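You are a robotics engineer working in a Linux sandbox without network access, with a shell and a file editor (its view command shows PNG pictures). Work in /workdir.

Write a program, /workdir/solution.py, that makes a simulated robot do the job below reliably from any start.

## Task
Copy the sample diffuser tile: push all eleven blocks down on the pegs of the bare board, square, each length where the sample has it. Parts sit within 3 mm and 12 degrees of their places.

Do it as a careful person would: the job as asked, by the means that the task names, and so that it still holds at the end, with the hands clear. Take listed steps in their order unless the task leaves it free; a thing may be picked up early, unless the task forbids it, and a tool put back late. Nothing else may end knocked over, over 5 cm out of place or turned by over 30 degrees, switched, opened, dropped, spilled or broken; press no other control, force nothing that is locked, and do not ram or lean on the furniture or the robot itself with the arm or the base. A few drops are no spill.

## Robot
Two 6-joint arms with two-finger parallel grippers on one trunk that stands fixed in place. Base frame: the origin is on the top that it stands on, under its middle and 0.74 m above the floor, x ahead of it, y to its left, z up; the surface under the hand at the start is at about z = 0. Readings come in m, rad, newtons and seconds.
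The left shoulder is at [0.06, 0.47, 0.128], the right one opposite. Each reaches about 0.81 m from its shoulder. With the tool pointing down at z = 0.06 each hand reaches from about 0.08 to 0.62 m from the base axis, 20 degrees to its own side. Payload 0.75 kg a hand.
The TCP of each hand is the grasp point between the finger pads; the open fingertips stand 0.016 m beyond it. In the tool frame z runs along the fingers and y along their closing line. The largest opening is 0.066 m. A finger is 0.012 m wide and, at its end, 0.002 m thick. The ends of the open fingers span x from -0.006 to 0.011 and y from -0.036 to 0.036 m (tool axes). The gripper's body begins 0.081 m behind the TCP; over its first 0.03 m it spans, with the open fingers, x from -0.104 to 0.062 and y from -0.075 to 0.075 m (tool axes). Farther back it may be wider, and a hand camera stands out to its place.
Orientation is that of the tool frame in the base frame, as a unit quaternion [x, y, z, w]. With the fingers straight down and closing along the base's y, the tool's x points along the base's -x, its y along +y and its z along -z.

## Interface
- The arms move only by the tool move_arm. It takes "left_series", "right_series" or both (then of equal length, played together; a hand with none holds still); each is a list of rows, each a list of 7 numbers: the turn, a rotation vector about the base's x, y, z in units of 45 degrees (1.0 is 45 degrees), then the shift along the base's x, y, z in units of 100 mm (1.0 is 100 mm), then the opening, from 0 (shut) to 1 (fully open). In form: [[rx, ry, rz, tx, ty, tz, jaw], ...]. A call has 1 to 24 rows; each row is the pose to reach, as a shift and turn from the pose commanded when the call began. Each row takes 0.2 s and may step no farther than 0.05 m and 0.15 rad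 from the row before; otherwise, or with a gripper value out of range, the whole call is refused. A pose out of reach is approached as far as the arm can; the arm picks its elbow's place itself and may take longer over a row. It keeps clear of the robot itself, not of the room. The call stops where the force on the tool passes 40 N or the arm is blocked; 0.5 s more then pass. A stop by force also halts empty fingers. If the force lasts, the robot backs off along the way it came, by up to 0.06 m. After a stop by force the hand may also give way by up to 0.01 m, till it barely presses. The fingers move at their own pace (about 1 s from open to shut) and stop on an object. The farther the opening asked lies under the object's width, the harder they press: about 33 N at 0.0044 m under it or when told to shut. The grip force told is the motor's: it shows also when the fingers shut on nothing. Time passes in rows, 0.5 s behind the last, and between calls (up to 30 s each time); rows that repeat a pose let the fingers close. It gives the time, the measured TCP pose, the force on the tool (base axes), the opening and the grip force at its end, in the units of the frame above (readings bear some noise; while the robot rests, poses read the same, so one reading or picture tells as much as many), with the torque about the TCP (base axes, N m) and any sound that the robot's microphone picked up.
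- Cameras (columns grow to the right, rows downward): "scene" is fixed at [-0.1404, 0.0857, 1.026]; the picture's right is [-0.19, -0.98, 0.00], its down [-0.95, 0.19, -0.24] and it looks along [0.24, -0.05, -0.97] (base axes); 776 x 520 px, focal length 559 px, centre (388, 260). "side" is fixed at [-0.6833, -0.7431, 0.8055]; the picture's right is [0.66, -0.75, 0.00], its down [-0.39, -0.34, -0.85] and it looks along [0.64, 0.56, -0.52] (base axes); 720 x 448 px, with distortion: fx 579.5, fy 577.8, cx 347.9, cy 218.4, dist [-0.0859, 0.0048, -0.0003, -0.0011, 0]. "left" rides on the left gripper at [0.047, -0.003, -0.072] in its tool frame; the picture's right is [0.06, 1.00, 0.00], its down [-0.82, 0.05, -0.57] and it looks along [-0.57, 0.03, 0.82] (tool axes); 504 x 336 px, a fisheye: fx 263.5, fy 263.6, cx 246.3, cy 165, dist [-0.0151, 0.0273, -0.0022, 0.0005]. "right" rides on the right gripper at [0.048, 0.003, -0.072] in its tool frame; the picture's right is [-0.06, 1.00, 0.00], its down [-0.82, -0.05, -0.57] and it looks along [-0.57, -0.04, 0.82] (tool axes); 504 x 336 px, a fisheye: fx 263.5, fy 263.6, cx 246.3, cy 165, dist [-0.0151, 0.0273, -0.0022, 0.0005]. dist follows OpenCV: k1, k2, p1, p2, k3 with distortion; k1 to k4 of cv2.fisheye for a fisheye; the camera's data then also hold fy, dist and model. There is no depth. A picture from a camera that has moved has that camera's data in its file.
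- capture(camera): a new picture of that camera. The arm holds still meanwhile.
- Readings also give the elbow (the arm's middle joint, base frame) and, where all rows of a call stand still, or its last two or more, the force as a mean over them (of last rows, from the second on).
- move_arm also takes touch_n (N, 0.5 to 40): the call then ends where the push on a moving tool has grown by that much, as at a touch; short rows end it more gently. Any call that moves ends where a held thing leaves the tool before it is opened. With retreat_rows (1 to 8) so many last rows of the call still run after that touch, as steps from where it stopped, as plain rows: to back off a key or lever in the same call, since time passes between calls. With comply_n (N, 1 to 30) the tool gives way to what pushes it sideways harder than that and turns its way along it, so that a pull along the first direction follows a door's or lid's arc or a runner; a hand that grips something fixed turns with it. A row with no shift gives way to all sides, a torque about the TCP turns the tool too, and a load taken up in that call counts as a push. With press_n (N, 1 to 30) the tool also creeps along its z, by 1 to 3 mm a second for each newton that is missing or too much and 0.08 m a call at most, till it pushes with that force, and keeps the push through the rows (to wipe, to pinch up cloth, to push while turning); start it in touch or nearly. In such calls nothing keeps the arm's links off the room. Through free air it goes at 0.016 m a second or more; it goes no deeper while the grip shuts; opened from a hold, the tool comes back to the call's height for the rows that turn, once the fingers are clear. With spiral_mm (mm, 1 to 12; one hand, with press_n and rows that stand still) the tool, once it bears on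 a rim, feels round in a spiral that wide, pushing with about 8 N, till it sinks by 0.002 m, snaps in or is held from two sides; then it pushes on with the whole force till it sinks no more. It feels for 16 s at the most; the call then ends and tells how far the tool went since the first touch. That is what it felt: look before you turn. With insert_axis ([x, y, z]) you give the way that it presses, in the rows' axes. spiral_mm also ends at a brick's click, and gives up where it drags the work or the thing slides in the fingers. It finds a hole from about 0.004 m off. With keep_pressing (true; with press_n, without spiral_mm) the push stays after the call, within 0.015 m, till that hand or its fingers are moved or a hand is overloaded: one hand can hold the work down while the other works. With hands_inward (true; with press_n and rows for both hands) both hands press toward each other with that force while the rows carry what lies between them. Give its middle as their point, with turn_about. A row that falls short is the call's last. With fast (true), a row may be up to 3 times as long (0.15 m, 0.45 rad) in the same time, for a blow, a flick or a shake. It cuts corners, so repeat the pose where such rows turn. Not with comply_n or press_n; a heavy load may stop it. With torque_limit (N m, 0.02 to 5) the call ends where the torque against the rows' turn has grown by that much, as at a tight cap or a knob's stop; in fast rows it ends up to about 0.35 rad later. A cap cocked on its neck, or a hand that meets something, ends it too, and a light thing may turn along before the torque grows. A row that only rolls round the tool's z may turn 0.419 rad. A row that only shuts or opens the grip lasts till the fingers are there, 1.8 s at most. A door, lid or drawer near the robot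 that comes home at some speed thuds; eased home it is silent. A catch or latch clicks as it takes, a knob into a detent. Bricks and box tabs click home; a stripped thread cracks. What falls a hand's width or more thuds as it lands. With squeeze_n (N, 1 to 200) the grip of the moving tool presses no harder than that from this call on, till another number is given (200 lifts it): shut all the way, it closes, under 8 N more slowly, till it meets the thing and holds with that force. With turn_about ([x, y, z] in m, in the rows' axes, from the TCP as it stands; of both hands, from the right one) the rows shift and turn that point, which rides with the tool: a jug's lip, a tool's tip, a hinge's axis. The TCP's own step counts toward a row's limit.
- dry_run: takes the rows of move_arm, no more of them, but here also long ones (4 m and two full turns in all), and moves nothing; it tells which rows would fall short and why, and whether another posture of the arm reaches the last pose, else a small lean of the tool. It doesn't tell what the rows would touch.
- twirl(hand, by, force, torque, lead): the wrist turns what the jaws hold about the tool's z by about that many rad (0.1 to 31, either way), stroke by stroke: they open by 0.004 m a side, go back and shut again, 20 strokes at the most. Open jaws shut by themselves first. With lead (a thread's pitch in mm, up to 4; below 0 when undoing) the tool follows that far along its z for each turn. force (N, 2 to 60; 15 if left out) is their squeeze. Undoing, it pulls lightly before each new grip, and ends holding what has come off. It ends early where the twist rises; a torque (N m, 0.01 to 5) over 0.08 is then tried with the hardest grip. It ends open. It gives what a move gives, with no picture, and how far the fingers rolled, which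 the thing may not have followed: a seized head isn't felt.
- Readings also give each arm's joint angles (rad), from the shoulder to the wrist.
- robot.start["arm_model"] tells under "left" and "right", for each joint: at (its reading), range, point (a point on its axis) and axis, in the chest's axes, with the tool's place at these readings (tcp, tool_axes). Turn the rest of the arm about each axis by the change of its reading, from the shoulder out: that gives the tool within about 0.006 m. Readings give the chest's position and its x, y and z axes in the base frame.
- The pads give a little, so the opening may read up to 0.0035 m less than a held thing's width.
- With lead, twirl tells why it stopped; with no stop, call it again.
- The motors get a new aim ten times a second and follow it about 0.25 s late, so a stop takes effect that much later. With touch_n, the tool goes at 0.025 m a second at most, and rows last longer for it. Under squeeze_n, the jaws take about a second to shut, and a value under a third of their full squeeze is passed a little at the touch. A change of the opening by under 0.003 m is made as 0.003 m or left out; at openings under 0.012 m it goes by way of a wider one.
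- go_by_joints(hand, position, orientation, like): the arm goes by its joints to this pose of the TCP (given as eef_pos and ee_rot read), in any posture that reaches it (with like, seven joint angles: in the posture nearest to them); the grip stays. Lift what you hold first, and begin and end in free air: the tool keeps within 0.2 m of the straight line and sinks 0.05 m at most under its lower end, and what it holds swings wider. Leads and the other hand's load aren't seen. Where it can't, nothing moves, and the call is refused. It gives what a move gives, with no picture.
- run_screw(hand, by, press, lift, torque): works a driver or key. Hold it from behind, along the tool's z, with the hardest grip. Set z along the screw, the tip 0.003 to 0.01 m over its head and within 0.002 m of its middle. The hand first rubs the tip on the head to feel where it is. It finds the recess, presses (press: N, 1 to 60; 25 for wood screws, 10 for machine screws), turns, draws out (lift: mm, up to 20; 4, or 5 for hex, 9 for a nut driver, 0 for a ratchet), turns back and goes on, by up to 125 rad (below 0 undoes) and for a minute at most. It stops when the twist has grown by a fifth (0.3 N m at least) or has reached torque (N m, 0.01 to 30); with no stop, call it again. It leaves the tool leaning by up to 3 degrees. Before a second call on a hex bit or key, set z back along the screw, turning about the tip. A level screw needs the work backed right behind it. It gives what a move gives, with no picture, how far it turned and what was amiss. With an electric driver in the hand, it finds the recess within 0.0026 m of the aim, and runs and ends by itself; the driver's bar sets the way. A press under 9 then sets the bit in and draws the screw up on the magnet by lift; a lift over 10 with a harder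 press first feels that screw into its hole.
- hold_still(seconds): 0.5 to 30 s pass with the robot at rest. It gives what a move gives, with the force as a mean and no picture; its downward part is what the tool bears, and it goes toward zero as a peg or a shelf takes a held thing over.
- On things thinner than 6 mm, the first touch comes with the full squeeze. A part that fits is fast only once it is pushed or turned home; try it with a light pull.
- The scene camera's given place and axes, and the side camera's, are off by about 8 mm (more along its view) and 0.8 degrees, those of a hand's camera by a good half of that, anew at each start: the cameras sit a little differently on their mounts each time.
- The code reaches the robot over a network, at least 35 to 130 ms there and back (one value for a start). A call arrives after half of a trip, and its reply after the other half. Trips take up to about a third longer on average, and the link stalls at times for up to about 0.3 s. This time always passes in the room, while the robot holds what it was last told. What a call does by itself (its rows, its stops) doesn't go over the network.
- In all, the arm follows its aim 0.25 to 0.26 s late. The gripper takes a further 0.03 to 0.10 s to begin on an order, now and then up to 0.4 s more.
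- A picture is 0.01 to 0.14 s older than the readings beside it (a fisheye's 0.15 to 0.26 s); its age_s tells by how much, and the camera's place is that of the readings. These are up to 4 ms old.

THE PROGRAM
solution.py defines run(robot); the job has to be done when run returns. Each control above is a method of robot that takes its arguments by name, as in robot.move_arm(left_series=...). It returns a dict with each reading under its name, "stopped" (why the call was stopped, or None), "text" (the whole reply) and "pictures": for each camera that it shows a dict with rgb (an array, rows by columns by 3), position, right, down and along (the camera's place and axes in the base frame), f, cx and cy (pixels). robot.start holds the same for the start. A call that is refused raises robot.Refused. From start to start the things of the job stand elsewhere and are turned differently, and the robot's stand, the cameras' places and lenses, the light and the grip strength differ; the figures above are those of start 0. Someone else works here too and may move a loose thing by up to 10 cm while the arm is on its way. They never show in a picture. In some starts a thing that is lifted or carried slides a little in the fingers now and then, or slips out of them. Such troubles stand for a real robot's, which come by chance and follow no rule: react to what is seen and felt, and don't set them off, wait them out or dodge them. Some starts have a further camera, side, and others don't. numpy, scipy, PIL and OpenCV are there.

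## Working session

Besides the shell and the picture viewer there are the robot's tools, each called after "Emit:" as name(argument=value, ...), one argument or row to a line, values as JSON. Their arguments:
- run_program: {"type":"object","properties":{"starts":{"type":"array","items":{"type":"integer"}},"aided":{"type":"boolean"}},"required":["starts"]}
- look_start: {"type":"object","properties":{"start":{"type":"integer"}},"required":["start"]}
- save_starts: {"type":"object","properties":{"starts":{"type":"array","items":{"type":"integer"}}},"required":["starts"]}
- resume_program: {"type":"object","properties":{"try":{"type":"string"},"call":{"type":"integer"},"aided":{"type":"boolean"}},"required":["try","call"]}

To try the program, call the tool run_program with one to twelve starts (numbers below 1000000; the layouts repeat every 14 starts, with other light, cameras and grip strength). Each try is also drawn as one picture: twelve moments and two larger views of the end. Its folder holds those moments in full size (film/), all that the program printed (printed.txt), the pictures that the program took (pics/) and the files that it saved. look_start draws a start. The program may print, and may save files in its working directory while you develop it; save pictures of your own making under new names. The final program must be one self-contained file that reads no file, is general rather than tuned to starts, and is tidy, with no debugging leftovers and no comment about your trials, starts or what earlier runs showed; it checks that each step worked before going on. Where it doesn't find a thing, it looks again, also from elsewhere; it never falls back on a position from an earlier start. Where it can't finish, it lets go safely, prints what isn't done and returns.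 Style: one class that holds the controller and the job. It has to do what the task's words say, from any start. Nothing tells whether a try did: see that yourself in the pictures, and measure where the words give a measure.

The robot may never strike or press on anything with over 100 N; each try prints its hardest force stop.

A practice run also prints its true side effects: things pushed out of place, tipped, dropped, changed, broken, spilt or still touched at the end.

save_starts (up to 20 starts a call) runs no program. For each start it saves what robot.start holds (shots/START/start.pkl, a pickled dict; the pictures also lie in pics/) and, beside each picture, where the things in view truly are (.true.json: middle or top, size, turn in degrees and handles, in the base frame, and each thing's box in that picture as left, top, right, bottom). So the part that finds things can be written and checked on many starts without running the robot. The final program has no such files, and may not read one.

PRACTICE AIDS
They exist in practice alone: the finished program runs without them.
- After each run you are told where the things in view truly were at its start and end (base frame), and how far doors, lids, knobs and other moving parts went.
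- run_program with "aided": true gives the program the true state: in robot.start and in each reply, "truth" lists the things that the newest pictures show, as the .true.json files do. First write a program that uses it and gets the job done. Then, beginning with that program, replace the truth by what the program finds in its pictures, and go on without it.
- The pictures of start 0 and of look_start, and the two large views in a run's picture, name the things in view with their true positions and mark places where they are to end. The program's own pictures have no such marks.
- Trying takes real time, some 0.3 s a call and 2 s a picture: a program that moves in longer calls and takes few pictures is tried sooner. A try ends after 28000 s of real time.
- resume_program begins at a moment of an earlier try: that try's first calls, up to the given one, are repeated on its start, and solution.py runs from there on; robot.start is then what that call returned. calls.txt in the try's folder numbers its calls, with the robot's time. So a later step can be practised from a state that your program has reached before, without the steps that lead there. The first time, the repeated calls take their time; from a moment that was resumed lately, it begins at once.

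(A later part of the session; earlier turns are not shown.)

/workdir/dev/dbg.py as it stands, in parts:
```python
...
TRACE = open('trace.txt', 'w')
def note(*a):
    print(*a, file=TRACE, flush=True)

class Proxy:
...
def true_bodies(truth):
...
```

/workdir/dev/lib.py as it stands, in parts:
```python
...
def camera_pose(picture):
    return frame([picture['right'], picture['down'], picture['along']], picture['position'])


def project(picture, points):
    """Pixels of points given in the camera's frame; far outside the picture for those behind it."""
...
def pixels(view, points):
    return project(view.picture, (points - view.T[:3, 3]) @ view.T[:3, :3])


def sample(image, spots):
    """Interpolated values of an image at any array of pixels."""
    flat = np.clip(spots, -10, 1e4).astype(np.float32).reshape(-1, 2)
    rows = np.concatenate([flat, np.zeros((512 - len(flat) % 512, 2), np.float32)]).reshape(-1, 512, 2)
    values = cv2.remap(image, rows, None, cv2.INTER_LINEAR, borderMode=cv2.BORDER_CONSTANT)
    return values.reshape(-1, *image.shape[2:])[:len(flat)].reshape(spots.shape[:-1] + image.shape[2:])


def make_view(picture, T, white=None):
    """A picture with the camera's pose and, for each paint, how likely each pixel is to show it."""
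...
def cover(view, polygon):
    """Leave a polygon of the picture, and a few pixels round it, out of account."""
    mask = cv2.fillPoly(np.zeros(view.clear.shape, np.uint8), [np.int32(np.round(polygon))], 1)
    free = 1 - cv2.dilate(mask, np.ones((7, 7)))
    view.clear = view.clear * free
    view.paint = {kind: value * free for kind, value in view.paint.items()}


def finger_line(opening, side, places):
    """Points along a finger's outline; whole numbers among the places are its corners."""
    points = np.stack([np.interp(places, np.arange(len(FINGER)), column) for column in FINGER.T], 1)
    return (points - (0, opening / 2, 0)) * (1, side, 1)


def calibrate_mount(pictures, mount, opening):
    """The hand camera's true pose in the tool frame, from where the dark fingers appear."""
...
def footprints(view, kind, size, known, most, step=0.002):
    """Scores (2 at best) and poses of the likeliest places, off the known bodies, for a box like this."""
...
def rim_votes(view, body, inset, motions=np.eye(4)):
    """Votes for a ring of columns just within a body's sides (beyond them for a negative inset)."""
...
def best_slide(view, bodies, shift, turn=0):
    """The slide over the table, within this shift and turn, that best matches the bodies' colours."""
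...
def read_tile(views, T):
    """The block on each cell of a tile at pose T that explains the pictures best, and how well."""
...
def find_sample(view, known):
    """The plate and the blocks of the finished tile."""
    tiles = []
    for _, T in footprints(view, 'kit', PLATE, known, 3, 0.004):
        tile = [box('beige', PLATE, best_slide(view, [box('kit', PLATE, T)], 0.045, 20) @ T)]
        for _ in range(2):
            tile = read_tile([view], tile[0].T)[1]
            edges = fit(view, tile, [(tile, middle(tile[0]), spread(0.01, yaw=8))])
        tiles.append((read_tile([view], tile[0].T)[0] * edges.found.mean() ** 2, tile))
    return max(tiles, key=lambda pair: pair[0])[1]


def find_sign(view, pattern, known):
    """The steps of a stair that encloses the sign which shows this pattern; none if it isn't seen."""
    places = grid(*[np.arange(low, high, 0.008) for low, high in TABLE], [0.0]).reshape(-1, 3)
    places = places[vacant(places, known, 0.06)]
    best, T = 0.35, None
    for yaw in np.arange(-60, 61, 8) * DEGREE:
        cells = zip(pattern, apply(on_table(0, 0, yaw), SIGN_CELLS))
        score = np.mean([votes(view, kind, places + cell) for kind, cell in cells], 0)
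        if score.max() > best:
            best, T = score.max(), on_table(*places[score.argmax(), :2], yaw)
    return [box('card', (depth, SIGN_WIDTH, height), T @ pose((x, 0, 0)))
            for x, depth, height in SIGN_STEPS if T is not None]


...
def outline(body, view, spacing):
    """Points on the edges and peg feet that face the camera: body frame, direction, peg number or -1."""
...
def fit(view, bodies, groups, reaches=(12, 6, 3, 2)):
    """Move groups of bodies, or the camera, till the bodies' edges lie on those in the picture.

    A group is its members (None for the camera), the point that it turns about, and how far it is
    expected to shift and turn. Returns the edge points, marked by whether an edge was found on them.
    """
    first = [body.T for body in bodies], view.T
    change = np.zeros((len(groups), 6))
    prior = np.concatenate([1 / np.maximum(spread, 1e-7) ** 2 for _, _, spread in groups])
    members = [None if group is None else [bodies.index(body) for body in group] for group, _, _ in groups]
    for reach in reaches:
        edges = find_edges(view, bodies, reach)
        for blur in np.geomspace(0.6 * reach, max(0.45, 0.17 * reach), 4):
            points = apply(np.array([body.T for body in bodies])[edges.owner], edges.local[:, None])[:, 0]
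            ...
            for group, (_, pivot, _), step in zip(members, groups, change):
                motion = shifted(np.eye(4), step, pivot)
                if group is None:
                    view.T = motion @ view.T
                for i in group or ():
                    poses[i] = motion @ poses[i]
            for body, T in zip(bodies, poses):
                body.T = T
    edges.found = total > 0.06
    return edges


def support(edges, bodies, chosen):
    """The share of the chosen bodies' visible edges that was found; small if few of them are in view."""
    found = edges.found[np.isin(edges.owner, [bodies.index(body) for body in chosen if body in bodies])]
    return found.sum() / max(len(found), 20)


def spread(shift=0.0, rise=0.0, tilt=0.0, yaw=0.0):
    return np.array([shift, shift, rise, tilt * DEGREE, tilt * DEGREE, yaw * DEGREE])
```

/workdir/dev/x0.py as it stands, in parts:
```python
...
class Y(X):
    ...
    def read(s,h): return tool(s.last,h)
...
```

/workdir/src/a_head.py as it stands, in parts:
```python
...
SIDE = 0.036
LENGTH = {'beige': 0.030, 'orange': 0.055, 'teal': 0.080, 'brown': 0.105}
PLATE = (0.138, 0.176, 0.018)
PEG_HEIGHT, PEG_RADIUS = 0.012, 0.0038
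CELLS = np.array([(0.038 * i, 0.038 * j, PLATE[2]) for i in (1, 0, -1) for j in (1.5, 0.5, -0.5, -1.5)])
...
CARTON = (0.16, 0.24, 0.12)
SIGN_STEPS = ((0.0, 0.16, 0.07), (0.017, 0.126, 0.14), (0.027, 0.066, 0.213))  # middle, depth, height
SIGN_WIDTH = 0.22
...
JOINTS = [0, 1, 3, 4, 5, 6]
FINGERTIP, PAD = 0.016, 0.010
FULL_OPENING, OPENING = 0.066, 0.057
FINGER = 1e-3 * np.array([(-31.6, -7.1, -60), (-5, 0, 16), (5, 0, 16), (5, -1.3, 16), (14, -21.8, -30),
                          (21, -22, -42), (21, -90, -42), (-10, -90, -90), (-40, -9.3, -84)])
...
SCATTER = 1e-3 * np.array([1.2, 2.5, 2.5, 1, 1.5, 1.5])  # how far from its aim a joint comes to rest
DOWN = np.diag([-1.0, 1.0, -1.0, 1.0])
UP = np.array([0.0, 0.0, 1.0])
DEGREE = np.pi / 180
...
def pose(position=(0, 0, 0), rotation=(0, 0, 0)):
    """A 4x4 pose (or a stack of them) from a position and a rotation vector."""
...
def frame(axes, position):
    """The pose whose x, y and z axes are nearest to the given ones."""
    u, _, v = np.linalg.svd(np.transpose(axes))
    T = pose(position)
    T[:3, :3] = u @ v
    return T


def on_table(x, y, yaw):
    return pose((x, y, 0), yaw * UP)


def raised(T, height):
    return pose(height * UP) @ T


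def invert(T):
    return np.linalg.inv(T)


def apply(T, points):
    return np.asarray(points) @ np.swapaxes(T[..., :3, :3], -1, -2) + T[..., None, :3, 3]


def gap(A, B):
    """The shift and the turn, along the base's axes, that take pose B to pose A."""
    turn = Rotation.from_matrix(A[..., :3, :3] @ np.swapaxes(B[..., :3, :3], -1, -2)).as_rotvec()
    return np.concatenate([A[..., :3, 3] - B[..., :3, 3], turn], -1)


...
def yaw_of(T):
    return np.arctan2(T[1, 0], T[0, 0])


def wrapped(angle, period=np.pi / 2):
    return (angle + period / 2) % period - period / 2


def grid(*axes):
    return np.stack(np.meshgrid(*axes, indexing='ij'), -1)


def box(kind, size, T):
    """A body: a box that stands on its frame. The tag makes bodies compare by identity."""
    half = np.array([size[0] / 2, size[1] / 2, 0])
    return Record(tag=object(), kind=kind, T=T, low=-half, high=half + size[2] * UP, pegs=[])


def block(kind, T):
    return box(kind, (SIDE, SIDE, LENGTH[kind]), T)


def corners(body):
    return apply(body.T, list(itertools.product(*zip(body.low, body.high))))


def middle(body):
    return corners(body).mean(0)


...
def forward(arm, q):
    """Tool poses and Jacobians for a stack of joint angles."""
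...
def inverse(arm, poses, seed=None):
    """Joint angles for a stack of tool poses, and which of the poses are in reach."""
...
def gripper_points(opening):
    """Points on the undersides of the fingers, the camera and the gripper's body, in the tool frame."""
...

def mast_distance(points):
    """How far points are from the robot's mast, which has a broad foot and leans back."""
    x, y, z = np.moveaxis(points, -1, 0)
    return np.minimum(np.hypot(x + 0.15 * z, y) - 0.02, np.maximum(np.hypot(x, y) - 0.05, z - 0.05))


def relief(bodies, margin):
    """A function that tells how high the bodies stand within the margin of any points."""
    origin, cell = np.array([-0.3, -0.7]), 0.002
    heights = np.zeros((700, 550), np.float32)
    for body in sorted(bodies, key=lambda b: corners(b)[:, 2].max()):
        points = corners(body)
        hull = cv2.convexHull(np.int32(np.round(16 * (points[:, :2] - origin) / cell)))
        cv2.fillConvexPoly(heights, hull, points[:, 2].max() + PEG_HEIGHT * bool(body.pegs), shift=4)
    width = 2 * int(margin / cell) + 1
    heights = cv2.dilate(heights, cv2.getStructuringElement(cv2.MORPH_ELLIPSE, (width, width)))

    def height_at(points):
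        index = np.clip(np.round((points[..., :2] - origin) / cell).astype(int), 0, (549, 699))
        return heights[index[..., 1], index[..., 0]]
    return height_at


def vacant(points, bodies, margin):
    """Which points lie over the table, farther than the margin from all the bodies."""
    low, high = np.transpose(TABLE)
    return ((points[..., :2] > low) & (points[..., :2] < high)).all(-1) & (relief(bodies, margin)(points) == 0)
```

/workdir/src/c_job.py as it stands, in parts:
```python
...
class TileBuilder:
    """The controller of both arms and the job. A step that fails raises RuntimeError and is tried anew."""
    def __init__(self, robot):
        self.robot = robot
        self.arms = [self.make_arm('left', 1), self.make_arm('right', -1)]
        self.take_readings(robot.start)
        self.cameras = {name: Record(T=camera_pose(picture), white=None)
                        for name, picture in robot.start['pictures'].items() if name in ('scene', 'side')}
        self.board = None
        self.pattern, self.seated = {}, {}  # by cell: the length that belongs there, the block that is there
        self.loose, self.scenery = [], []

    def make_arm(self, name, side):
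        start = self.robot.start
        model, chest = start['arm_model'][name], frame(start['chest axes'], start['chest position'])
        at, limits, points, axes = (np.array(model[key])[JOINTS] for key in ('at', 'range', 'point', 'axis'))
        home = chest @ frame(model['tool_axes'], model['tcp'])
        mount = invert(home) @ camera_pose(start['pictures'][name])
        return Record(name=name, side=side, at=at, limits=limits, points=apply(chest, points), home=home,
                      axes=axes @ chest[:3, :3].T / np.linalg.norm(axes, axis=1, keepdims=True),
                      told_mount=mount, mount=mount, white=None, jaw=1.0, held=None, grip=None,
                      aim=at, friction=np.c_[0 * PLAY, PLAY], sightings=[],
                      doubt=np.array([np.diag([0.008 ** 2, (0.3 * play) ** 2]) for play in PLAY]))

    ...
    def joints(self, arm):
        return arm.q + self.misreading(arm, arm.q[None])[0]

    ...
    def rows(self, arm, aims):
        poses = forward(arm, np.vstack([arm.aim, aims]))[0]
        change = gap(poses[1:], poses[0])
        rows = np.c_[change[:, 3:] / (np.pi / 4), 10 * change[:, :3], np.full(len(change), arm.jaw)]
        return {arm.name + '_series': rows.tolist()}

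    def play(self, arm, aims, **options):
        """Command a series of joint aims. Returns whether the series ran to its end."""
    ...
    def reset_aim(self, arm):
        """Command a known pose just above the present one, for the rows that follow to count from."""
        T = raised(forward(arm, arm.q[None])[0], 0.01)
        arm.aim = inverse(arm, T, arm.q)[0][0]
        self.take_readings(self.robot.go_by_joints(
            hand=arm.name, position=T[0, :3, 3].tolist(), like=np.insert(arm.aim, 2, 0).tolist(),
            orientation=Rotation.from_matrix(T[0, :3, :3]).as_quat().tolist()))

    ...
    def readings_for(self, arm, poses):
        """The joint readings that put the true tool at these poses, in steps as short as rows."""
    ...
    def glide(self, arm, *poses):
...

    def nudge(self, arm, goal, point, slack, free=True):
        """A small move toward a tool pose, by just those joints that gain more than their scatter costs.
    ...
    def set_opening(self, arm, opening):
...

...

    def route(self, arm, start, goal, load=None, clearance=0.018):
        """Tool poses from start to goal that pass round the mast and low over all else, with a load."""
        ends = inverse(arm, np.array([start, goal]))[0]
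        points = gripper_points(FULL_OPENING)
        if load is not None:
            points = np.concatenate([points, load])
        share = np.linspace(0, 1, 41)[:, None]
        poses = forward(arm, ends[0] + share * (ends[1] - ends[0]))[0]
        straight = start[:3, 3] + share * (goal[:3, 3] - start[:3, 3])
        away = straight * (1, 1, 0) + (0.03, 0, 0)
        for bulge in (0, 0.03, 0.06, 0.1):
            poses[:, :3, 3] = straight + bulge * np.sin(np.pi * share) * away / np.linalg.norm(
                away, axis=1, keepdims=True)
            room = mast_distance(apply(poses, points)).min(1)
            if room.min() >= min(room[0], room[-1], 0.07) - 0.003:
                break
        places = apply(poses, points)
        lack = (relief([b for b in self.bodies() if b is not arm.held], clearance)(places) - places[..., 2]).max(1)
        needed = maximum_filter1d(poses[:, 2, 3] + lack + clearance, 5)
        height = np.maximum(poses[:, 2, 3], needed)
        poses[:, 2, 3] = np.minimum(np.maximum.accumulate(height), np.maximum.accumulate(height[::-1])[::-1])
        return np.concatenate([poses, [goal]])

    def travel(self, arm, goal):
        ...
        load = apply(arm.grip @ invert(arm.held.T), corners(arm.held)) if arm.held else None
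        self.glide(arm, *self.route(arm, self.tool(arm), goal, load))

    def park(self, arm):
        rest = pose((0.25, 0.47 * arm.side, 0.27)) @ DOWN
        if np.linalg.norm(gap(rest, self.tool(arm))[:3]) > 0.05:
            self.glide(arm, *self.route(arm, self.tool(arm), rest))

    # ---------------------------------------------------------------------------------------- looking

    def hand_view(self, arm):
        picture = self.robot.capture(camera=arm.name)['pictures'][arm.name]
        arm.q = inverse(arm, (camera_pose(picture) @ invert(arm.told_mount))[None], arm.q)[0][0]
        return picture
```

```bash
cd /workdir; python3 - <<'EOF'
p='/workdir/src/c_job.py';s=open(p).read()
s=s[:s.index('    # ---------------------------------------------------------------------------------------- looking')]
s=s.replace("""        self.cameras = {name: Record(T=camera_pose(picture), white=None)
                        for name, picture in robot.start['pictures'].items() if name in ('scene', 'side')}
""","""        self.scene = Record(T=camera_pose(robot.start['pictures']['scene']), white=None)
""")
s=s.replace("told_mount=mount, mount=mount, white=None,","told_mount=mount, mount=None, white=None,")
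open(p,'w').write(s)
p='/workdir/src/b_see.py';s=open(p).read()
s=s.replace("""    for _, T in footprints(view, 'kit', PLATE, known, 3, 0.004):
        tile =""","""    for (_, T), turn in itertools.product(footprints(view, 'kit', PLATE, known, 2, 0.004), (0, np.pi / 2)):
        T = on_table(*T[:2, 3], wrapped(yaw_of(T) + turn, np.pi))
        tile =""")
a=s.index('def support(');b=s.index('def spread(')
s=s[:a]+s[b:]
s=s.replace("""    edges.found = total > 0.06
""","""    edges.found = total > 0.06
    for i, body in enumerate(bodies):
        body.seen = edges.found[edges.owner == i].sum() / max((edges.owner == i).sum(), 16)
""")
s=s.replace("""Returns the edge points, marked by whether an edge was found on them.
""","""Returns the edge points, marked by whether an edge was found on them, and
    notes with each body what share of its points that holds for.
""")
s=s.replace("tiles.append((read_tile([view], tile[0].T)[0] * edges.found.mean() ** 2, tile))","tiles.append((read_tile([view], tile[0].T)[0] * share(edges.found) ** 2, tile))")
s=s.replace("def spread(","def share(found):\n    return found.sum() / max(len(found), 30)\n\n\ndef spread(")
open(p,'w').write(s)
p='/workdir/src/a_head.py';s=open(p).read()
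s=s.replace("half + size[2] * UP, pegs=[])","half + size[2] * UP, pegs=[], seen=0)")
s=s.replace("FINGERTIP, PAD = 0.016, 0.010\n","FINGERTIP, PAD = 0.016, 0.010  # how far beyond the TCP the fingers end, and where they bear\nGRIP_DEPTH = 0.014  # how far below a block's top they bear\n")
open(p,'w').write(s)
EOF
sed -i 's/        share = np.linspace(0, 1, 41)/        along = np.linspace(0, 1, 41)/; s/ends\[0\] + share \*/ends[0] + along */; s/start\[:3, 3\] + share \*/start[:3, 3] + along */; s/np.sin(np.pi \* share)/np.sin(np.pi * along)/' src/c_job.py
cat > src/d_look.py <<'EOF'
    # ---------------------------------------------------------------------------------------- looking

    def capture(self, camera):
        return self.robot.capture(camera=camera)['pictures'][camera]

    def locate(self, view, doubt, reaches, slide):
        """Fit the camera and the map to a picture; if they match badly, begin again from the best slide."""
        tile, bodies = self.tile(), self.tile() + self.loose
        groups = [([body], middle(body), spread(0.0002, yaw=1)) for body in tile[1:]]
        groups += [([body], middle(body), spread(0.003, yaw=4)) for body in self.loose]
        groups += [(tile, middle(self.board), spread(0.001, yaw=0.4)), (None, view.T[:3, 3], doubt)]
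        before, camera, best = [body.T for body in bodies], view.T, None
        for wide in (False, True):
            for body, T in zip(bodies, before):
                body.T = T
            view.T = camera
            if wide:
                view.T = invert(best_slide(view, bodies, slide)) @ camera
            edges = fit(view, bodies, groups, (16, 10, 6, 3, 2) if wide else reaches)
            if best is None or share(edges.found) > share(best[0].found) + 0.05:
                best = edges, view.T, [(body.T, body.seen) for body in bodies]
            if share(edges.found) > 0.75:
                break
        view.edges, view.T, results = best
        view.match = share(view.edges.found)
        for body, old, (new, body.seen) in zip(bodies, before, results):
            body.T = new if view.match > 0.45 and (body.seen > 0.55 or body in tile) else old
        for cell, body in self.seated.items():
            body.T = on_table(*apply(self.board.T, CELLS)[cell, :2], yaw_of(body.T)) @ pose(PLATE[2] * UP)

    def look(self, arm):
        """Take a hand picture. It corrects the hand's pose, the map and the hold on the block."""
        picture = self.capture(arm.name)
        arm.q = inverse(arm, (camera_pose(picture) @ invert(arm.told_mount))[None], arm.q)[0][0]
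        if arm.mount is None:
            arm.mount = calibrate_mount([picture, self.robot.start['pictures'][arm.name]], arm.told_mount,
                                        arm.opening)
        whole = make_view(picture, self.tool(arm) @ arm.mount, arm.white)
        arm.white = whole.white
        for side in (1, -1):
            line = finger_line(arm.opening, side, np.arange(0, len(FINGER) - 0.9, 0.25))
            cover(whole, project(picture, apply(invert(arm.mount), line)))
        view = Record(**vars(whole))
        if arm.held:
            arm.held.T = self.tool(arm) @ arm.grip
            spots = pixels(view, apply(arm.held.T, outline(arm.held, view, 8)[0]))
            cover(view, cv2.convexHull(np.float32(spots))[:, 0])
        moved = np.linalg.norm(arm.q - arm.sightings[-1][0]) if arm.sightings else 1
        doubt = min(1, 0.15 + 2 * moved) * spread(0.01, 0.008, 2.5, 2.5)
        self.locate(view, doubt, (16, 10, 6, 3, 2) if moved > 0.1 else (6, 3, 2), 0.02 if arm.sightings else 0.06)
        if view.match > 0.45:
            true = inverse(arm, (view.T @ invert(arm.mount))[None], self.joints(arm))[0][0]
            arm.sightings = [old for old in arm.sightings if np.linalg.norm(old[0] - arm.q) > 0.1]
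            arm.sightings.append((arm.q, true - arm.q))
        if arm.held:
            whole.T = self.tool(arm) @ arm.mount
            self.measure_hold(arm, whole)
        return view

    def measure_hold(self, arm, view):
        tool, block_ = self.tool(arm), arm.held
        pads = apply(tool, [PAD * UP])[0]
        for doubt, reaches in ((1, (5, 3, 2)), (5, (20, 12, 6, 3, 2))):
            block_.T = tool @ arm.grip
            fit(view, self.tile() + self.loose + [block_], [([block_], pads, doubt * spread(0.001, 0.001, 1, 1))],
                reaches)
            if block_.seen > 0.8:
                break
        if block_.seen > 0.5:
            arm.grip = invert(tool) @ block_.T

    def overview(self):
        """The scene camera's view, with the arms out of the way."""
        for arm in self.arms:
            self.park(arm)
        view = make_view(self.capture('scene'), self.scene.T, self.scene.white)
        self.scene.white = view.white
        return view

    def take_stock(self, view):
        """Strike blocks off the map where a picture shows bare table, and add those that it shows anew."""
        self.loose = [body for body in self.loose if rim_votes(view, body, 0.006).mean() > -0.3]
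        found = [(score, block(kind, T)) for kind, length in LENGTH.items()
                 for score, T in footprints(view, kind, (SIDE, SIDE, length), self.bodies(), 6) if score > 0.7]
        for _, body in sorted(found, key=lambda pair: -pair[0]):
            if vacant(middle(body), self.bodies(), 0.014):
                fit(view, self.tile() + self.loose + [body], [([body], middle(body), spread(0.004, yaw=15))],
                    (8, 4, 2, 2))
                if body.seen > 0.6 and rim_votes(view, body, 0.005).mean() > 0.3:
                    self.loose.append(body)

    def lacking(self):
        """The lengths of which fewer blocks are known than the sample has."""
        known = [body.kind for body in self.loose + list(self.seated.values()) + [arm.held for arm in self.arms]
                 if body]
        return [kind for kind in LENGTH if known.count(kind) < list(self.pattern.values()).count(kind)]

    def search(self):
        """Look for blocks from close by, first where the mast's head hides the table."""
        for (x, y, yaw), arm in itertools.product(((0.06, 0.29, -90), (0.2, 0.3, -60), (0.22, 0.2, 150),
                                                   (0.2, 0.3, 20)), self.arms[::-1]):
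            if not self.lacking():
                return
            self.travel(arm, pose((x, y * arm.side, 0.24), yaw * arm.side * DEGREE * UP) @ DOWN)
            self.take_stock(self.look(arm))

    def survey(self):
        """Map the board, the blocks and the things about them, and read the sample."""
        overview = self.overview()
        score, T = footprints(overview, 'beige', PLATE, [], 1, 0.003)[0]
        if score < 0.6:
            raise RuntimeError('the bare board is not to be seen')
        self.board, self.loose = box('beige', PLATE, T), []
        fit(overview, [self.board], [([self.board], middle(self.board), spread(0.005, yaw=5))])
        sample_tile = find_sample(overview, [self.board])
        self.scenery = sample_tile + find_sign(overview, [body.kind for body in sample_tile[1:]],
                                               [self.board] + sample_tile)
        score, T = footprints(overview, 'card', CARTON, self.bodies(), 1, 0.005)[0]
        if score > 0.6:
            self.scenery.append(box('card', CARTON, T))
        self.take_stock(overview)

        self.board.pegs = list(range(len(CELLS)))
        views, shade = [], np.zeros(len(CELLS))
        for arm in self.arms:
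            self.travel(arm, pose(self.board.T[:3, 3] + (-0.01, 0.03 * arm.side, 0.2), (0, 12 * DEGREE, 0)) @ DOWN)
            views.append(self.look(arm))
            if views[-1].match < 0.45:
                raise RuntimeError('the hand does not see the board')
            shade += peg_shade(views[-1], self.board)
        self.board.pegs.remove(shade.argmin())

        for view in [overview] + views:
            fit(view, sample_tile, [(None, middle(sample_tile[0]), spread(0.005, 0.002, 0.3, 2))])
        kinds = [body.kind for body in read_tile([overview] + views, sample_tile[0].T)[1][1:]]
        if LENGTH[kinds[shade.argmin()]] > LENGTH[kinds[::-1][shade.argmin()]]:
            kinds.reverse()
        self.pattern = {cell: kinds[cell] for cell in self.board.pegs}
        self.search()

EOF
cat > src/e_work.py <<'EOF'
    # --------------------------------------------------------------------------------------- planning

    def rate(self, arm, poses, others, margin, lift):
        """What speaks against each tool pose; infinite if it is out of reach or too near to something."""
        q, reached = inverse(arm, poses)
        high, reached_high = inverse(arm, raised(poses, lift), q)
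        points = apply(poses, gripper_points(OPENING))
        tight, roomy = ((points[..., 2] - relief(others, room)(points)).min(1) for room in (margin, margin + 0.008))
        mast = np.minimum(*[mast_distance(points + height * UP).min(1) for height in (0, lift)])
        cost = (4 * np.maximum(0.8 - np.minimum(q[:, 2], high[:, 2]), 0) + 100 * np.maximum(0.05 - mast, 0)
                + 200 * np.clip(0.008 - roomy, 0, 0.01) + 0.2 * np.abs(q[:, 5]))
        return np.where(reached & reached_high & (tight > 0.002) & (mast > 0.005), cost, np.inf)

    def moves(self, body, targets):
        """For each target pose of a block, the ways to get it there, cheapest first."""
        others = [other for other in self.bodies() if other is not body]
        lift = max([LENGTH[other.kind] for other in self.seated.values()] + [0.03]) + 0.02
        ways = [[] for _ in targets]
        for arm, (pitch, cost) in itertools.product(self.arms, PITCHES):
            holds = hold_on(body.kind, pitch)
            picks = self.rate(arm, body.T @ holds, others, 0.005, 0.07)
            places = self.rate(arm, (targets[:, None] @ holds).reshape(-1, 4, 4), others, 0.001, lift).reshape(-1, 4)
            for n, i, j in np.argwhere(np.isfinite(picks[:, None] + places[:, None, :])):
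                ways[n].append(Record(cost=cost + picks[i] + places[n, j], arm=arm, block=body, hold=holds[i],
                                      target=targets[n] @ holds[j] @ invert(holds[i])))
        return [sorted(options, key=lambda move: move.cost) for options in ways]

    def possible(self, move):
        """Whether the robot agrees that it can make the whole move."""
        arm, here = move.arm, self.tool(move.arm)
        pick, place = move.block.T @ move.hold, move.target @ move.hold
        load = apply(invert(move.hold) @ invert(move.block.T), corners(move.block))
        try:
            path = self.readings_for(arm, np.concatenate([self.route(arm, here, pick, without=move.block),
                                                          self.route(arm, pick, place, load, move.block)]))
        except RuntimeError:
            return False
        lowest = int(np.linalg.norm(forward(arm, path)[0][:, :3, 3] - pick[:3, 3], axis=1).argmin())
        chosen = np.unique(np.r_[np.linspace(0, len(path) - 1, 23).round().astype(int), lowest])
        return 'every row is in reach' in self.robot.dry_run(**self.rows(arm, path[chosen]))['text']

    def next_move(self):
        """The best move for a block of the shortest length that is still to be seated, and its cell."""
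        kind = min((kind for cell, kind in self.pattern.items() if cell not in self.seated), key=LENGTH.get)
        cells = [cell for cell in self.pattern if self.pattern[cell] == kind and cell not in self.seated]
        blocks = [body for body in self.loose if body.kind == kind]
        if not blocks:
            raise RuntimeError(f'no {kind} block is to be seen')
        ways = [self.moves(body, self.board.T @ pose(CELLS[cells])) for body in blocks]
        for _ in range(12):
            costs = np.array([[options[0].cost if options else 99 for options in row] for row in ways])
            i, j = min(zip(*linear_sum_assignment(costs)), key=lambda pair: costs[pair])
            if not ways[i][j]:
                break
            move = ways[i][j].pop(0)
            if self.possible(move):
                return move, cells[j]
        raise RuntimeError(f'no {kind} block can be brought to its place')

    # ---------------------------------------------------------------------------------------- the job

    def pick(self, arm, body, hold):
        """Grip a block, with the tool at the given pose in the block's frame."""
        arm.jaw = OPENING / FULL_OPENING
        self.travel(arm, raised(body.T @ hold, 0.07))
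        for _ in range(8):
            view = self.look(arm)
            if body.seen < 0.55:
                self.take_stock(view)
                raise RuntimeError(f'the {body.kind} block is not where it was')
            goal = body.T @ hold
            error = gap(self.tool(arm), goal)
            off, tilt = np.linalg.norm(error[:2]), np.linalg.norm(error[3:])
            if off < 0.002 and abs(error[2]) < 0.0015 and tilt < 1.5 * DEGREE:
                break
            if error[2] < 0.006:
                self.nudge(arm, goal, goal[:3, 3], spread(0.001, 0.0007, 0.7, 0.7))
            else:
                ready = error[2] < 0.04 and off < 0.005 and tilt < 4 * DEGREE
                self.glide(arm, raised(goal, 0 if ready else 0.03))
        if off > 0.005 or abs(error[2]) > 0.004:
            raise RuntimeError(f'the hand does not get round the {body.kind} block')
        self.set_opening(arm, 0)
        if abs(arm.opening - SIDE) > 0.004:
            self.set_opening(arm, OPENING)
            raise RuntimeError(f'the grip on the {body.kind} block failed')
        self.loose.remove(body)
        arm.held, arm.grip = body, invert(self.tool(arm)) @ body.T

    def offset(self, arm, cell):
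        """The held block's place and tilt, and its turn from square, as seen from a cell."""
        T = invert(self.board.T @ pose(CELLS[cell])) @ self.tool(arm) @ arm.grip
        return Record(place=T[:2, 3], height=T[2, 3], tilt=np.linalg.norm(T[:2, 2]), yaw=wrapped(yaw_of(T)), T=T)

    def steer(self, arm, cell, height, free=True):
        """Move the held block's foot to this height over a cell, upright and square."""
        now = self.offset(arm, cell)
        goal = self.board.T @ pose(CELLS[cell] + height * UP, (yaw_of(now.T) - now.yaw) * UP)
        foot = (self.tool(arm) @ arm.grip)[:3, 3]
        self.nudge(arm, goal @ invert(arm.grip), foot, spread(0.0004, 0.0015, 0.6, 0.3), free)

    def lower(self, arm, cell):
        """Bring the held block down between its neighbours onto its peg, lining it up above each."""
        near = [LENGTH[body.kind] for other, body in self.seated.items()
                if np.linalg.norm(CELLS[other] - CELLS[cell]) < 1.6 * SIDE]
        tries = 0
        for _ in range(45):
            if self.look(arm).match < 0.45:
                raise RuntimeError('the board is not where it was')
            now = self.offset(arm, cell)
            off = np.linalg.norm(now.place)
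            gates = [top for top in near + [PEG_HEIGHT] if top < now.height + 0.002]
            if not gates or (max(gates) == PEG_HEIGHT and tries > 5):
                return
            above = now.height - max(gates)
            allowed = 0.0006 if max(gates) == PEG_HEIGHT else 0.001
            lined_up = off < allowed + 0.0001 * tries and abs(now.yaw) < 0.8 * DEGREE and now.tilt < 1.5 * DEGREE
            if above > 0.007:
                step, tries = 0.03 if max(gates) == max(near + [PEG_HEIGHT]) else 0.009, 0
                self.steer(arm, cell, max(now.height - step, max(gates) + 0.003))
            elif lined_up:
                tries += 1
                self.steer(arm, cell, max(gates) - 0.005, free=False)
            else:
                tries += 1
                self.steer(arm, cell, max(gates) + 0.003)
        raise RuntimeError('the block does not go down between its neighbours')

    def press_home(self, arm, cell):
        """Push the held block down on its peg, feeling for the hole if it stands on the peg's top."""
        for _ in range(3):
            now = self.offset(arm, cell)
            feel = {'spiral_mm': 4} if now.height > PEG_HEIGHT - 0.0025 else {}
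            self.play(arm, np.array([arm.aim] * 10), press_n=20, insert_axis=[0, 0, -1], **feel)
            arm.aim = arm.q
            self.look(arm)
            now = self.offset(arm, cell)
            if now.height < 0.0015 and np.linalg.norm(now.place) < 0.003:
                return
            self.steer(arm, cell, PEG_HEIGHT + 0.004, free=False)
            self.lower(arm, cell)
        raise RuntimeError('the block does not go down on its peg')

    def seat(self, arm, cell, target):
        body = arm.held
        top = max([LENGTH[other.kind] for other in self.seated.values()] + [PEG_HEIGHT])
        self.travel(arm, raised(target, top + 0.02) @ invert(arm.grip))
        self.lower(arm, cell)
        self.press_home(arm, cell)
        for _ in range(3):
            now = self.offset(arm, cell)
            if abs(now.yaw) < 0.8 * DEGREE:
                break
            self.steer(arm, cell, 0, free=False)
            self.look(arm)
        arm.held = None
        self.set_opening(arm, OPENING)
        self.seated[cell] = body
        self.board.pegs.remove(cell)
        self.glide(arm, raised(self.tool(arm), 0.05))
        self.look(arm)

    def clear_hands(self):
        """Take the hands from where they start, over the things, to where they hide nothing."""
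        for arm in self.arms:
            self.reset_aim(arm)
            here = self.tool(arm)
            way = [pose((0.24, here[1, 3] + 0.03 * arm.side, 0.25)) @ DOWN, pose(REST * (1, arm.side, 1)) @ DOWN]
            lifted = raised(here, max(0.245 - here[2, 3], 0))
            self.glide(arm, *[lifted] * int(inverse(arm, lifted[None])[1][0]), *way)

    def build(self):
        self.clear_hands()
        self.survey()
        for _ in range(16):
            if len(self.seated) == len(self.pattern):
                break
            try:
                move, cell = self.next_move()
                self.pick(move.arm, move.block, move.hold)
                self.seat(move.arm, cell, move.target)
            except RuntimeError as trouble:
                print('Trouble:', trouble)
                if any(arm.held for arm in self.arms):
                    raise
                view = self.overview()
                self.locate(view, spread(0.01, 0.01, 1, 1), (8, 4, 2), 0.03)
                self.scene.T = view.T
                self.take_stock(view)
                self.search()
        for arm in self.arms:
            self.park(arm)


def run(robot):
    TileBuilder(robot).build()
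EOF
python3 - <<'EOF'
p='/workdir/src/c_job.py';s=open(p).read()
s=s.replace("def route(self, arm, start, goal, load=None, clearance=0.018):","def route(self, arm, start, goal, load=None, without=None, clearance=0.018):")
s=s.replace("if b is not arm.held], clearance)","if b is not without], clearance)")
s=s.replace("rest = pose((0.25, 0.47 * arm.side, 0.27)) @ DOWN","rest = pose(REST * (1, arm.side, 1)) @ DOWN")
open(p,'w').write(s)
p='/workdir/src/a_head.py';s=open(p).read()
s=s.replace("DOWN = np.diag","PITCHES = ((0, 0), (12, 1), (24, 2.5), (-12, 2.5))  # the hand's lean toward its camera (degrees), its cost\nREST = np.array([0.25, 0.47, 0.27])\nDOWN = np.diag")
s=s.replace('''def mast_distance(''','''def hold_on(kind, pitch):
    """The four tool poses, in a block's frame, that grip its top with the hand leaning by the pitch."""
    turns = pose((LENGTH[kind] - GRIP_DEPTH) * UP, np.outer(np.arange(4) * np.pi / 2, UP))
    return turns @ DOWN @ pose(rotation=(0, -pitch * DEGREE, 0)) @ pose(-PAD * UP)


def mast_distance(''')
open(p,'w').write(s)
p='/workdir/src/b_see.py';s=open(p).read()
s=s.replace('''def find_sign(''','''def peg_shade(view, board):
    """For each cell, how much the picture varies where a peg would stand."""
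    ring = PEG_RADIUS * grid([-1.3, -0.6, 0, 0.6, 1.3], [-1.3, -0.6, 0, 0.6, 1.3], [0, 1, 2]).reshape(-1, 3)
    spots = pixels(view, apply(board.T, CELLS[:, None] + ring))
    light, clear = np.log(sample(view.rgb, spots) + 10), sample(view.clear, spots).min(1)
    return np.where(clear > 0.9, light.std(1).sum(1), 0.2)


def find_sign(''')
open(p,'w').write(s)
EOF
cat > dev/dbg2.py <<'EOF'

def draw(view, bodies, scale=2):
    im = cv2.resize(view.picture['rgb'][..., ::-1], None, fx=scale, fy=scale, interpolation=cv2.INTER_CUBIC)
    if not bodies: return im
    keep = [(b.T, b.seen) for b in bodies]
    v = Record(**vars(view)); e = fit(v, bodies, [(None, v.T[:3, 3], spread())], (2,))
    for b, (T, seen) in zip(bodies, keep): b.T, b.seen = T, seen
    for p, f in zip(e.spots, e.found):
        cv2.circle(im, tuple(int(x) for x in np.round(((p + .5) * scale - .5) * 16)), 16, (0, 255, 0) if f else (0, 0, 255), -1, cv2.LINE_AA, 4)
    return im

def plain(x):
    if isinstance(x, Record): return {'_r': {k: plain(v) for k, v in vars(x).items() if k != 'tag'}}
    if isinstance(x, dict): return {k: plain(v) for k, v in x.items()}
    if isinstance(x, list): return [plain(v) for v in x]
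    return x

def unplain(x):
    if isinstance(x, dict) and '_r' in x: return Record(tag=object(), **{k: unplain(v) for k, v in x['_r'].items()})
    if isinstance(x, dict): return {k: unplain(v) for k, v in x.items()}
    if isinstance(x, list): return [unplain(v) for v in x]
    return x

class Dev(TileBuilder):
    states = {}
    def state(s): return plain({k: v for k, v in vars(s).items() if k not in ('robot', 'cell', 'whole')})
    def look(s, arm):
        s.states[s.robot.n + 1] = s.state()
        t = time.process_time(); v = super().look(arm); t = time.process_time() - t
        E = gap(s.tool(arm), forward(arm, arm.q[None])[0][0]) * U
        txt = ''
        if arm.held and getattr(s, 'cell', None) is not None:
            o = s.offset(arm, s.cell)
            txt = 'off %s z %.1f tilt %.1f yaw %.1f | held %.2f foot %s' % (o.place * 1e3, o.height * 1e3, o.tilt * 57.3, o.yaw * 57.3, arm.held.seen, arm.grip[:3, 3] * 1e3)
        elif getattr(s, 'aimed', None):
            b, h = s.aimed; txt = 'pick err %s seen %.2f' % (gap(s.tool(arm), b.T @ h) * U, b.seen)
        note(s.robot.n, arm.name[0], 'm %.2f/%d' % (v.match, len(v.edges.found)), 'E', E.round(1), txt, 'F', arm.force.round(), '%.1fs' % t)
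        im = draw(v, s.tile() + s.loose)
        if arm.held:
            v2 = Record(**vars(v)); v2.T = s.tool(arm) @ arm.mount
            for p in pixels(v2, apply(s.tool(arm) @ arm.grip, outline(arm.held, v2, 4)[0])):
                cv2.circle(im, tuple(int(x) for x in np.round(((p + .5) * 2 - .5) * 16)), 16, (255, 0, 255), -1, cv2.LINE_AA, 4)
        cv2.imwrite('f%03d.jpg' % s.robot.n, im)
        return v
    def take_stock(s, view):
        super().take_stock(view)
        note(s.robot.n, 'stock', [(b.kind[:2], *(middle(b) * 1e3).round().astype(int).tolist()) for b in s.loose])
        cv2.imwrite('s%03d.jpg' % s.robot.n, draw(view, s.bodies()))
    def survey(s):
        super().survey()
        note('pattern', ' '.join(s.pattern.get(c, '-')[:2] for c in range(12)), 'scenery', len(s.scenery), 'mounts', [(a.mount - a.told_mount)[:3, 3] * 1e3 for a in s.arms])
    def next_move(s):
        t = time.process_time(); m, c = super().next_move()
        note('== move', m.arm.name, m.block.kind, m.block.T[:2, 3] * 1e3, 'cell', c, 'cost %.1f' % m.cost, 'pitch %.0f' % np.degrees(np.arccos(-m.hold[2, 2])), '%.1fs' % (time.process_time() - t))
        return m, c
    def pick(s, arm, body, hold):
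        s.aimed = (body, hold); s.cell = None
        try: super().pick(arm, body, hold)
        finally: s.aimed = None
        note(s.robot.n, 'gripped', arm.opening, s.robot.log[-1][2][arm.name + '_grip_force'])
    def seat(s, arm, cell, *a):
        s.cell = cell; super().seat(arm, cell, *a)
        note(s.robot.n, 'seated', cell, 'seen %.2f' % s.seated[cell].seen, 'friction', arm.friction.T.ravel() * 1e3)

import builtins
def print(*a, **k):
    if 'file' not in k: note(*a)
    builtins.print(*a, **k)

def run(robot):
    r = Proxy(robot); j = Dev(r)
    try:
        j.build()
    except Exception:
        note(traceback.format_exc()); builtins.print(traceback.format_exc()[-600:])
    finally:
        pickle.dump(dict(log=r.log, states=j.states, end=j.state()), open('log.pkl', 'wb'))
EOF
cat > mk.sh <<'EOF'
#!/bin/bash
cd /workdir
cat src/a_head.py src/b_see.py src/c_job.py src/d_look.py src/e_work.py > final.py
cat final.py dev/dbg.py dev/dbg2.py > solution.py
sed "s/^TRACE = .*/import sys; TRACE = sys.stdout/" solution.py > dev/lib.py
python3 -m py_compile solution.py
EOF
chmod +x mk.sh; ./mk.sh; cd dev; cat > t22.py <<'EOF'
from lib import *
import json
# offline: the planner on the true layouts
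PAT='teal beige brown orange beige brown - teal orange beige teal beige'.split()
class Fake:
    Refused=Exception
    def __init__(s,st): s.start=st
    def dry_run(s,**k): return {'text':'every row is in reach'}
def world(s):
    st=pickle.load(open(f'../shots/{s}/start.pkl','rb'))
    tr={(x['name'],round(x['centre'][0],2),round(x['centre'][1],2)):x for k in range(s%14,54,14) for n in ('scene','side') if __import__('os').path.exists(f'../shots/{k}/pics/000_{n}.true.json') for x in json.load(open(f'../shots/{k}/pics/000_{n}.true.json'))['things']}
    j=TileBuilder(Fake(st));B=true_bodies(tr.values());j.board=B[0];j.loose=B[1:]
    j.board.pegs=[c for c in range(12) if c!=6];j.pattern={c:PAT[c] for c in j.board.pegs}
    for t in tr.values():
        T=on_table(*t['centre'][:2],np.radians(t['yaw']+90))
        if 'tile' in t['name']: j.scenery+=[box('beige',PLATE,T)]+[block(k if k!='-' else 'beige',T@pose(c)) for k,c in zip(PAT,CELLS)]
        if 'sign' in t['name']: j.scenery+=[box('card',(d,SIGN_WIDTH,h),T@pose((x,0,0))) for x,d,h in SIGN_STEPS]
        if 'carton' in t['name']: j.scenery+=[box('card',CARTON,T)]
    for a in j.arms: a.q=a.aim=inverse(a,(pose(REST*(1,a.side,1))@DOWN)[None])[0][0]
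    return j
if __name__=='__main__':
  for s in range(14):
    j=world(s);out=[];t=time.time()
    try:
        while len(j.seated)<11:
            m,c=j.next_move();j.loose.remove(m.block);m.block.T=m.target;j.seated[c]=m.block;j.board.pegs.remove(c)
            out.append('%s%s%d/%.1f'%(m.arm.name[0],m.block.kind[:2],np.degrees(np.arctan2(np.dot(m.hold[:3,0],UP)*-1,-m.hold[2,2])).round(),m.cost))
    except RuntimeError as e: out.append(str(e))
    builtins.print(s,len(j.loose),' '.join(out),'%.1f'%(time.time()-t))
EOF
python3 t22.py
```

```text
0 11 no beige block can be brought to its place 1.0
1 12 no beige block can be brought to its place 1.3
2 11 no beige block can be brought to its place 1.0
3 11 no beige block can be brought to its place 0.9
4 11 no beige block can be brought to its place 1.1
5 11 no beige block can be brought to its place 0.9
6 11 no beige block can be brought to its place 1.0
7 11 no beige block can be brought to its place 0.9
8 11 no beige block can be brought to its place 1.0
9 11 no beige block can be brought to its place 0.9
10 11 no beige block can be brought to its place 1.0
11 11 no beige block can be brought to its place 0.9
12 11 no beige block can be brought to its place 0.9
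13 11 no beige block can be brought to its place 0.9
```

```bash
cd /workdir; python3 - <<'EOF'
p='/workdir/src/a_head.py';s=open(p).read()
a=s.index("    for body in sorted(bodies, key=lambda b: corners(b)");b=s.index("    width = 2 * int(margin")
s=s[:a]+'''    pegs = [box('beige', (2 * PEG_RADIUS, 2 * PEG_RADIUS, PEG_HEIGHT), body.T @ pose(CELLS[peg]))
            for body in bodies for peg in body.pegs]
    for points in sorted(map(corners, bodies + pegs), key=lambda points: points[:, 2].max()):
        hull = cv2.convexHull(np.int32(np.round(16 * (points[:, :2] - origin) / cell)))
        cv2.fillConvexPoly(heights, hull, points[:, 2].max(), shift=4)
'''+s[b:]
open(p,'w').write(s)
EOF
./mk.sh; cd dev; sed -i "s/tr={(x\['name'\],round(x\['centre'\]\[0\],2),round(x\['centre'\]\[1\],2)):x for k in range(s%14,54,14)/tr={(x['name'],round(x['centre'][0]+.0004,2),round(x['centre'][1]+.0004,2)):x for k in range(s%14,54,14)/" t22.py; python3 t22.py
```

```text
0 0 lbe0/2.1 lbe0/2.3 rbe0/2.3 rbe-12/5.3 lor0/0.0 ror0/1.6 lte0/0.1 rte0/0.2 rte0/0.3 rbr0/0.2 lbr0/5.0 6.6
1 0 lbe0/2.1 rbe0/2.2 lbe0/2.3 rbe-12/5.1 ror0/0.2 lor-12/7.4 rte0/0.2 lte0/0.2 rte0/0.5 lbr0/0.0 rbr0/0.8 7.0
2 0 lbe0/2.2 rbe0/2.5 rbe0/2.8 lbe12/3.2 ror0/0.3 lor0/1.8 lte0/0.1 rte0/0.5 rte0/1.1 lbr0/0.0 rbr12/1.6 6.2
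3 0 rbe0/2.3 lbe0/2.3 rbe0/2.8 lbe12/3.3 ror0/0.2 lor0/5.6 rte0/0.0 lte0/0.9 rte0/2.4 rbr0/0.2 lbr12/1.2 6.2
4 0 rbe0/2.1 rbe0/2.3 lbe0/2.8 lbe0/3.6 ror0/0.2 lor0/1.4 rte0/0.1 lte0/0.1 rte0/0.3 rbr0/0.1 lbr12/1.2 7.1
5 0 rbe0/2.2 lbe0/2.2 lbe0/2.9 rbe12/3.1 ror0/0.3 lor0/3.5 lte0/0.1 rte0/0.2 rte0/0.6 rbr0/0.0 lbr12/1.2 6.7
6 0 lbe0/2.0 lbe0/2.4 rbe0/2.4 rbe12/4.3 ror0/0.2 lor0/3.2 lte0/0.1 rte0/0.1 rte0/0.2 rbr0/0.6 lbr12/4.0 7.4
7 0 rbe0/2.1 lbe0/2.1 lbe0/2.3 rbe0/4.7 ror0/0.3 lor0/5.0 rte0/0.1 rte0/0.3 lte12/1.2 rbr0/0.1 lbr12/1.3 6.2
8 0 lbe0/2.3 lbe0/2.4 rbe12/3.3 rbe0/3.7 ror0/0.2 lor0/5.1 lte0/0.1 rte0/0.2 rte0/0.8 rbr0/0.1 lbr12/1.2 6.3
9 0 lbe0/2.2 lbe0/2.2 rbe0/2.3 rbe12/3.2 ror0/0.2 lor0/1.0 lte0/0.1 rte0/0.4 rte0/0.4 rbr0/0.2 lbr0/5.1 6.3
10 0 lbe0/2.2 rbe0/2.2 rbe0/2.5 lbe0/2.8 ror0/0.1 lor0/1.7 rte0/0.1 lte0/0.3 rte0/0.4 rbr0/0.1 lbr12/1.2 6.4
11 0 lbe0/2.2 rbe0/2.3 rbe0/2.3 lbe12/3.8 ror0/0.3 lor0/2.3 lte0/0.1 rte0/0.2 rte0/3.3 lbr0/0.1 rbr0/0.2 6.2
12 0 rbe0/2.2 rbe12/3.1 lbe0/3.2 lbe24/7.5 ror0/0.2 lor0/1.1 lte0/0.3 rte0/0.3 rte24/2.7 lbr0/0.1 rbr12/1.2 6.0
13 0 rbe0/2.1 lbe0/2.3 rbe0/2.6 lbe0/2.6 ror0/0.1 lor0/0.7 lte0/0.2 rte0/0.4 rte0/1.0 rbr0/0.1 lbr12/5.7 5.7
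```

Emit:
run_program(
  starts=[14],
  aided=true,
)

```text
start 14: the program ran to its end; ended at 9 s after 5 calls; force stops 0; side effects: none; picture: runs/013_start14/film.png
truly, at the start (base frame, m): pegged diffuser board middle [0.162, -0.006, 0.015], turned -65.0 degrees; medium diffuser block middle [0.02, 0.186, 0.028], turned -102.0 degrees; short diffuser block middle [0.089, -0.236, 0.015], turned -75.0 degrees; long diffuser block middle [0.25, -0.155, 0.04], turned -76.0 degrees; short diffuser block middle [0.128, 0.216, 0.015], turned -99.0 degrees; short diffuser block middle [0.175, -0.326, 0.015], turned -75.0 degrees; extra long diffuser block middle [0.026, 0.094, 0.053], turned -103.0 degrees; long diffuser block middle [0.211, 0.199, 0.04], turned -89.0 degrees; long diffuser block middle [0.003, -0.237, 0.04], turned -72.0 degrees; short diffuser block middle [0.238, 0.269, 0.015], turned -118.0 degrees; extra long diffuser block middle [0.111, -0.159, 0.053], turned -73.0 degrees; medium diffuser block middle [0.206, -0.226, 0.028], turned -109.0 degrees; sample diffuser tile middle [0.391, -0.04, 0.062], turned -83.0 degrees; sample sign middle [0.441, -0.312, 0.107], turned -100.0 degrees; offcuts carton middle [0.5, 0.408, 0.06], turned -86.0 degrees
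truly, at the end (base frame, m): pegged diffuser board middle [0.162, -0.006, 0.015], turned -65.0 degrees; medium diffuser block middle [0.02, 0.186, 0.028], turned -102.0 degrees; short diffuser block middle [0.089, -0.236, 0.015], turned -75.0 degrees; long diffuser block middle [0.25, -0.155, 0.04], turned -76.0 degrees; short diffuser block middle [0.128, 0.216, 0.015], turned -99.0 degrees; short diffuser block middle [0.175, -0.326, 0.015], turned -75.0 degrees; extra long diffuser block middle [0.026, 0.094, 0.053], turned -103.0 degrees; long diffuser block middle [0.211, 0.199, 0.04], turned -89.0 degrees; long diffuser block middle [0.003, -0.237, 0.04], turned -72.0 degrees; short diffuser block middle [0.238, 0.269, 0.015], turned -118.0 degrees; extra long diffuser block middle [0.111, -0.159, 0.053], turned -73.0 degrees; medium diffuser block middle [0.206, -0.226, 0.028], turned -109.0 degrees; sample sign middle [0.441, -0.312, 0.107], turned -100.0 degrees; offcuts carton middle [0.5, 0.408, 0.06], turned -86.0 degrees
e('s%03d.jpg' % s.robot.n, draw(view, s.bodies()))
                                         ~~~~^^^^^^^^^^^^^^^^^^
  File "solution.py", line 1145, in draw
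    v = Record(**vars(view)); e = fit(v, bodies, [(None, v.T[:3, 3], spread())], (2,))
                                  ~~~^^^^^^^^^^^^^^^^^^^^^^^^^^^^^^^^^^^^^^^^^^^^^^^^^
  File "solution.py", line 551, in fit
    edges = find_edges(view, bodies, reach)
  File "solution.py", line 532, in find_edges
    match = sample(view.paint[kind], line[these] + side * normal[these, None])
                   ~~~~~~~~~~^^^^^^
KeyError: np.str_('card')
```

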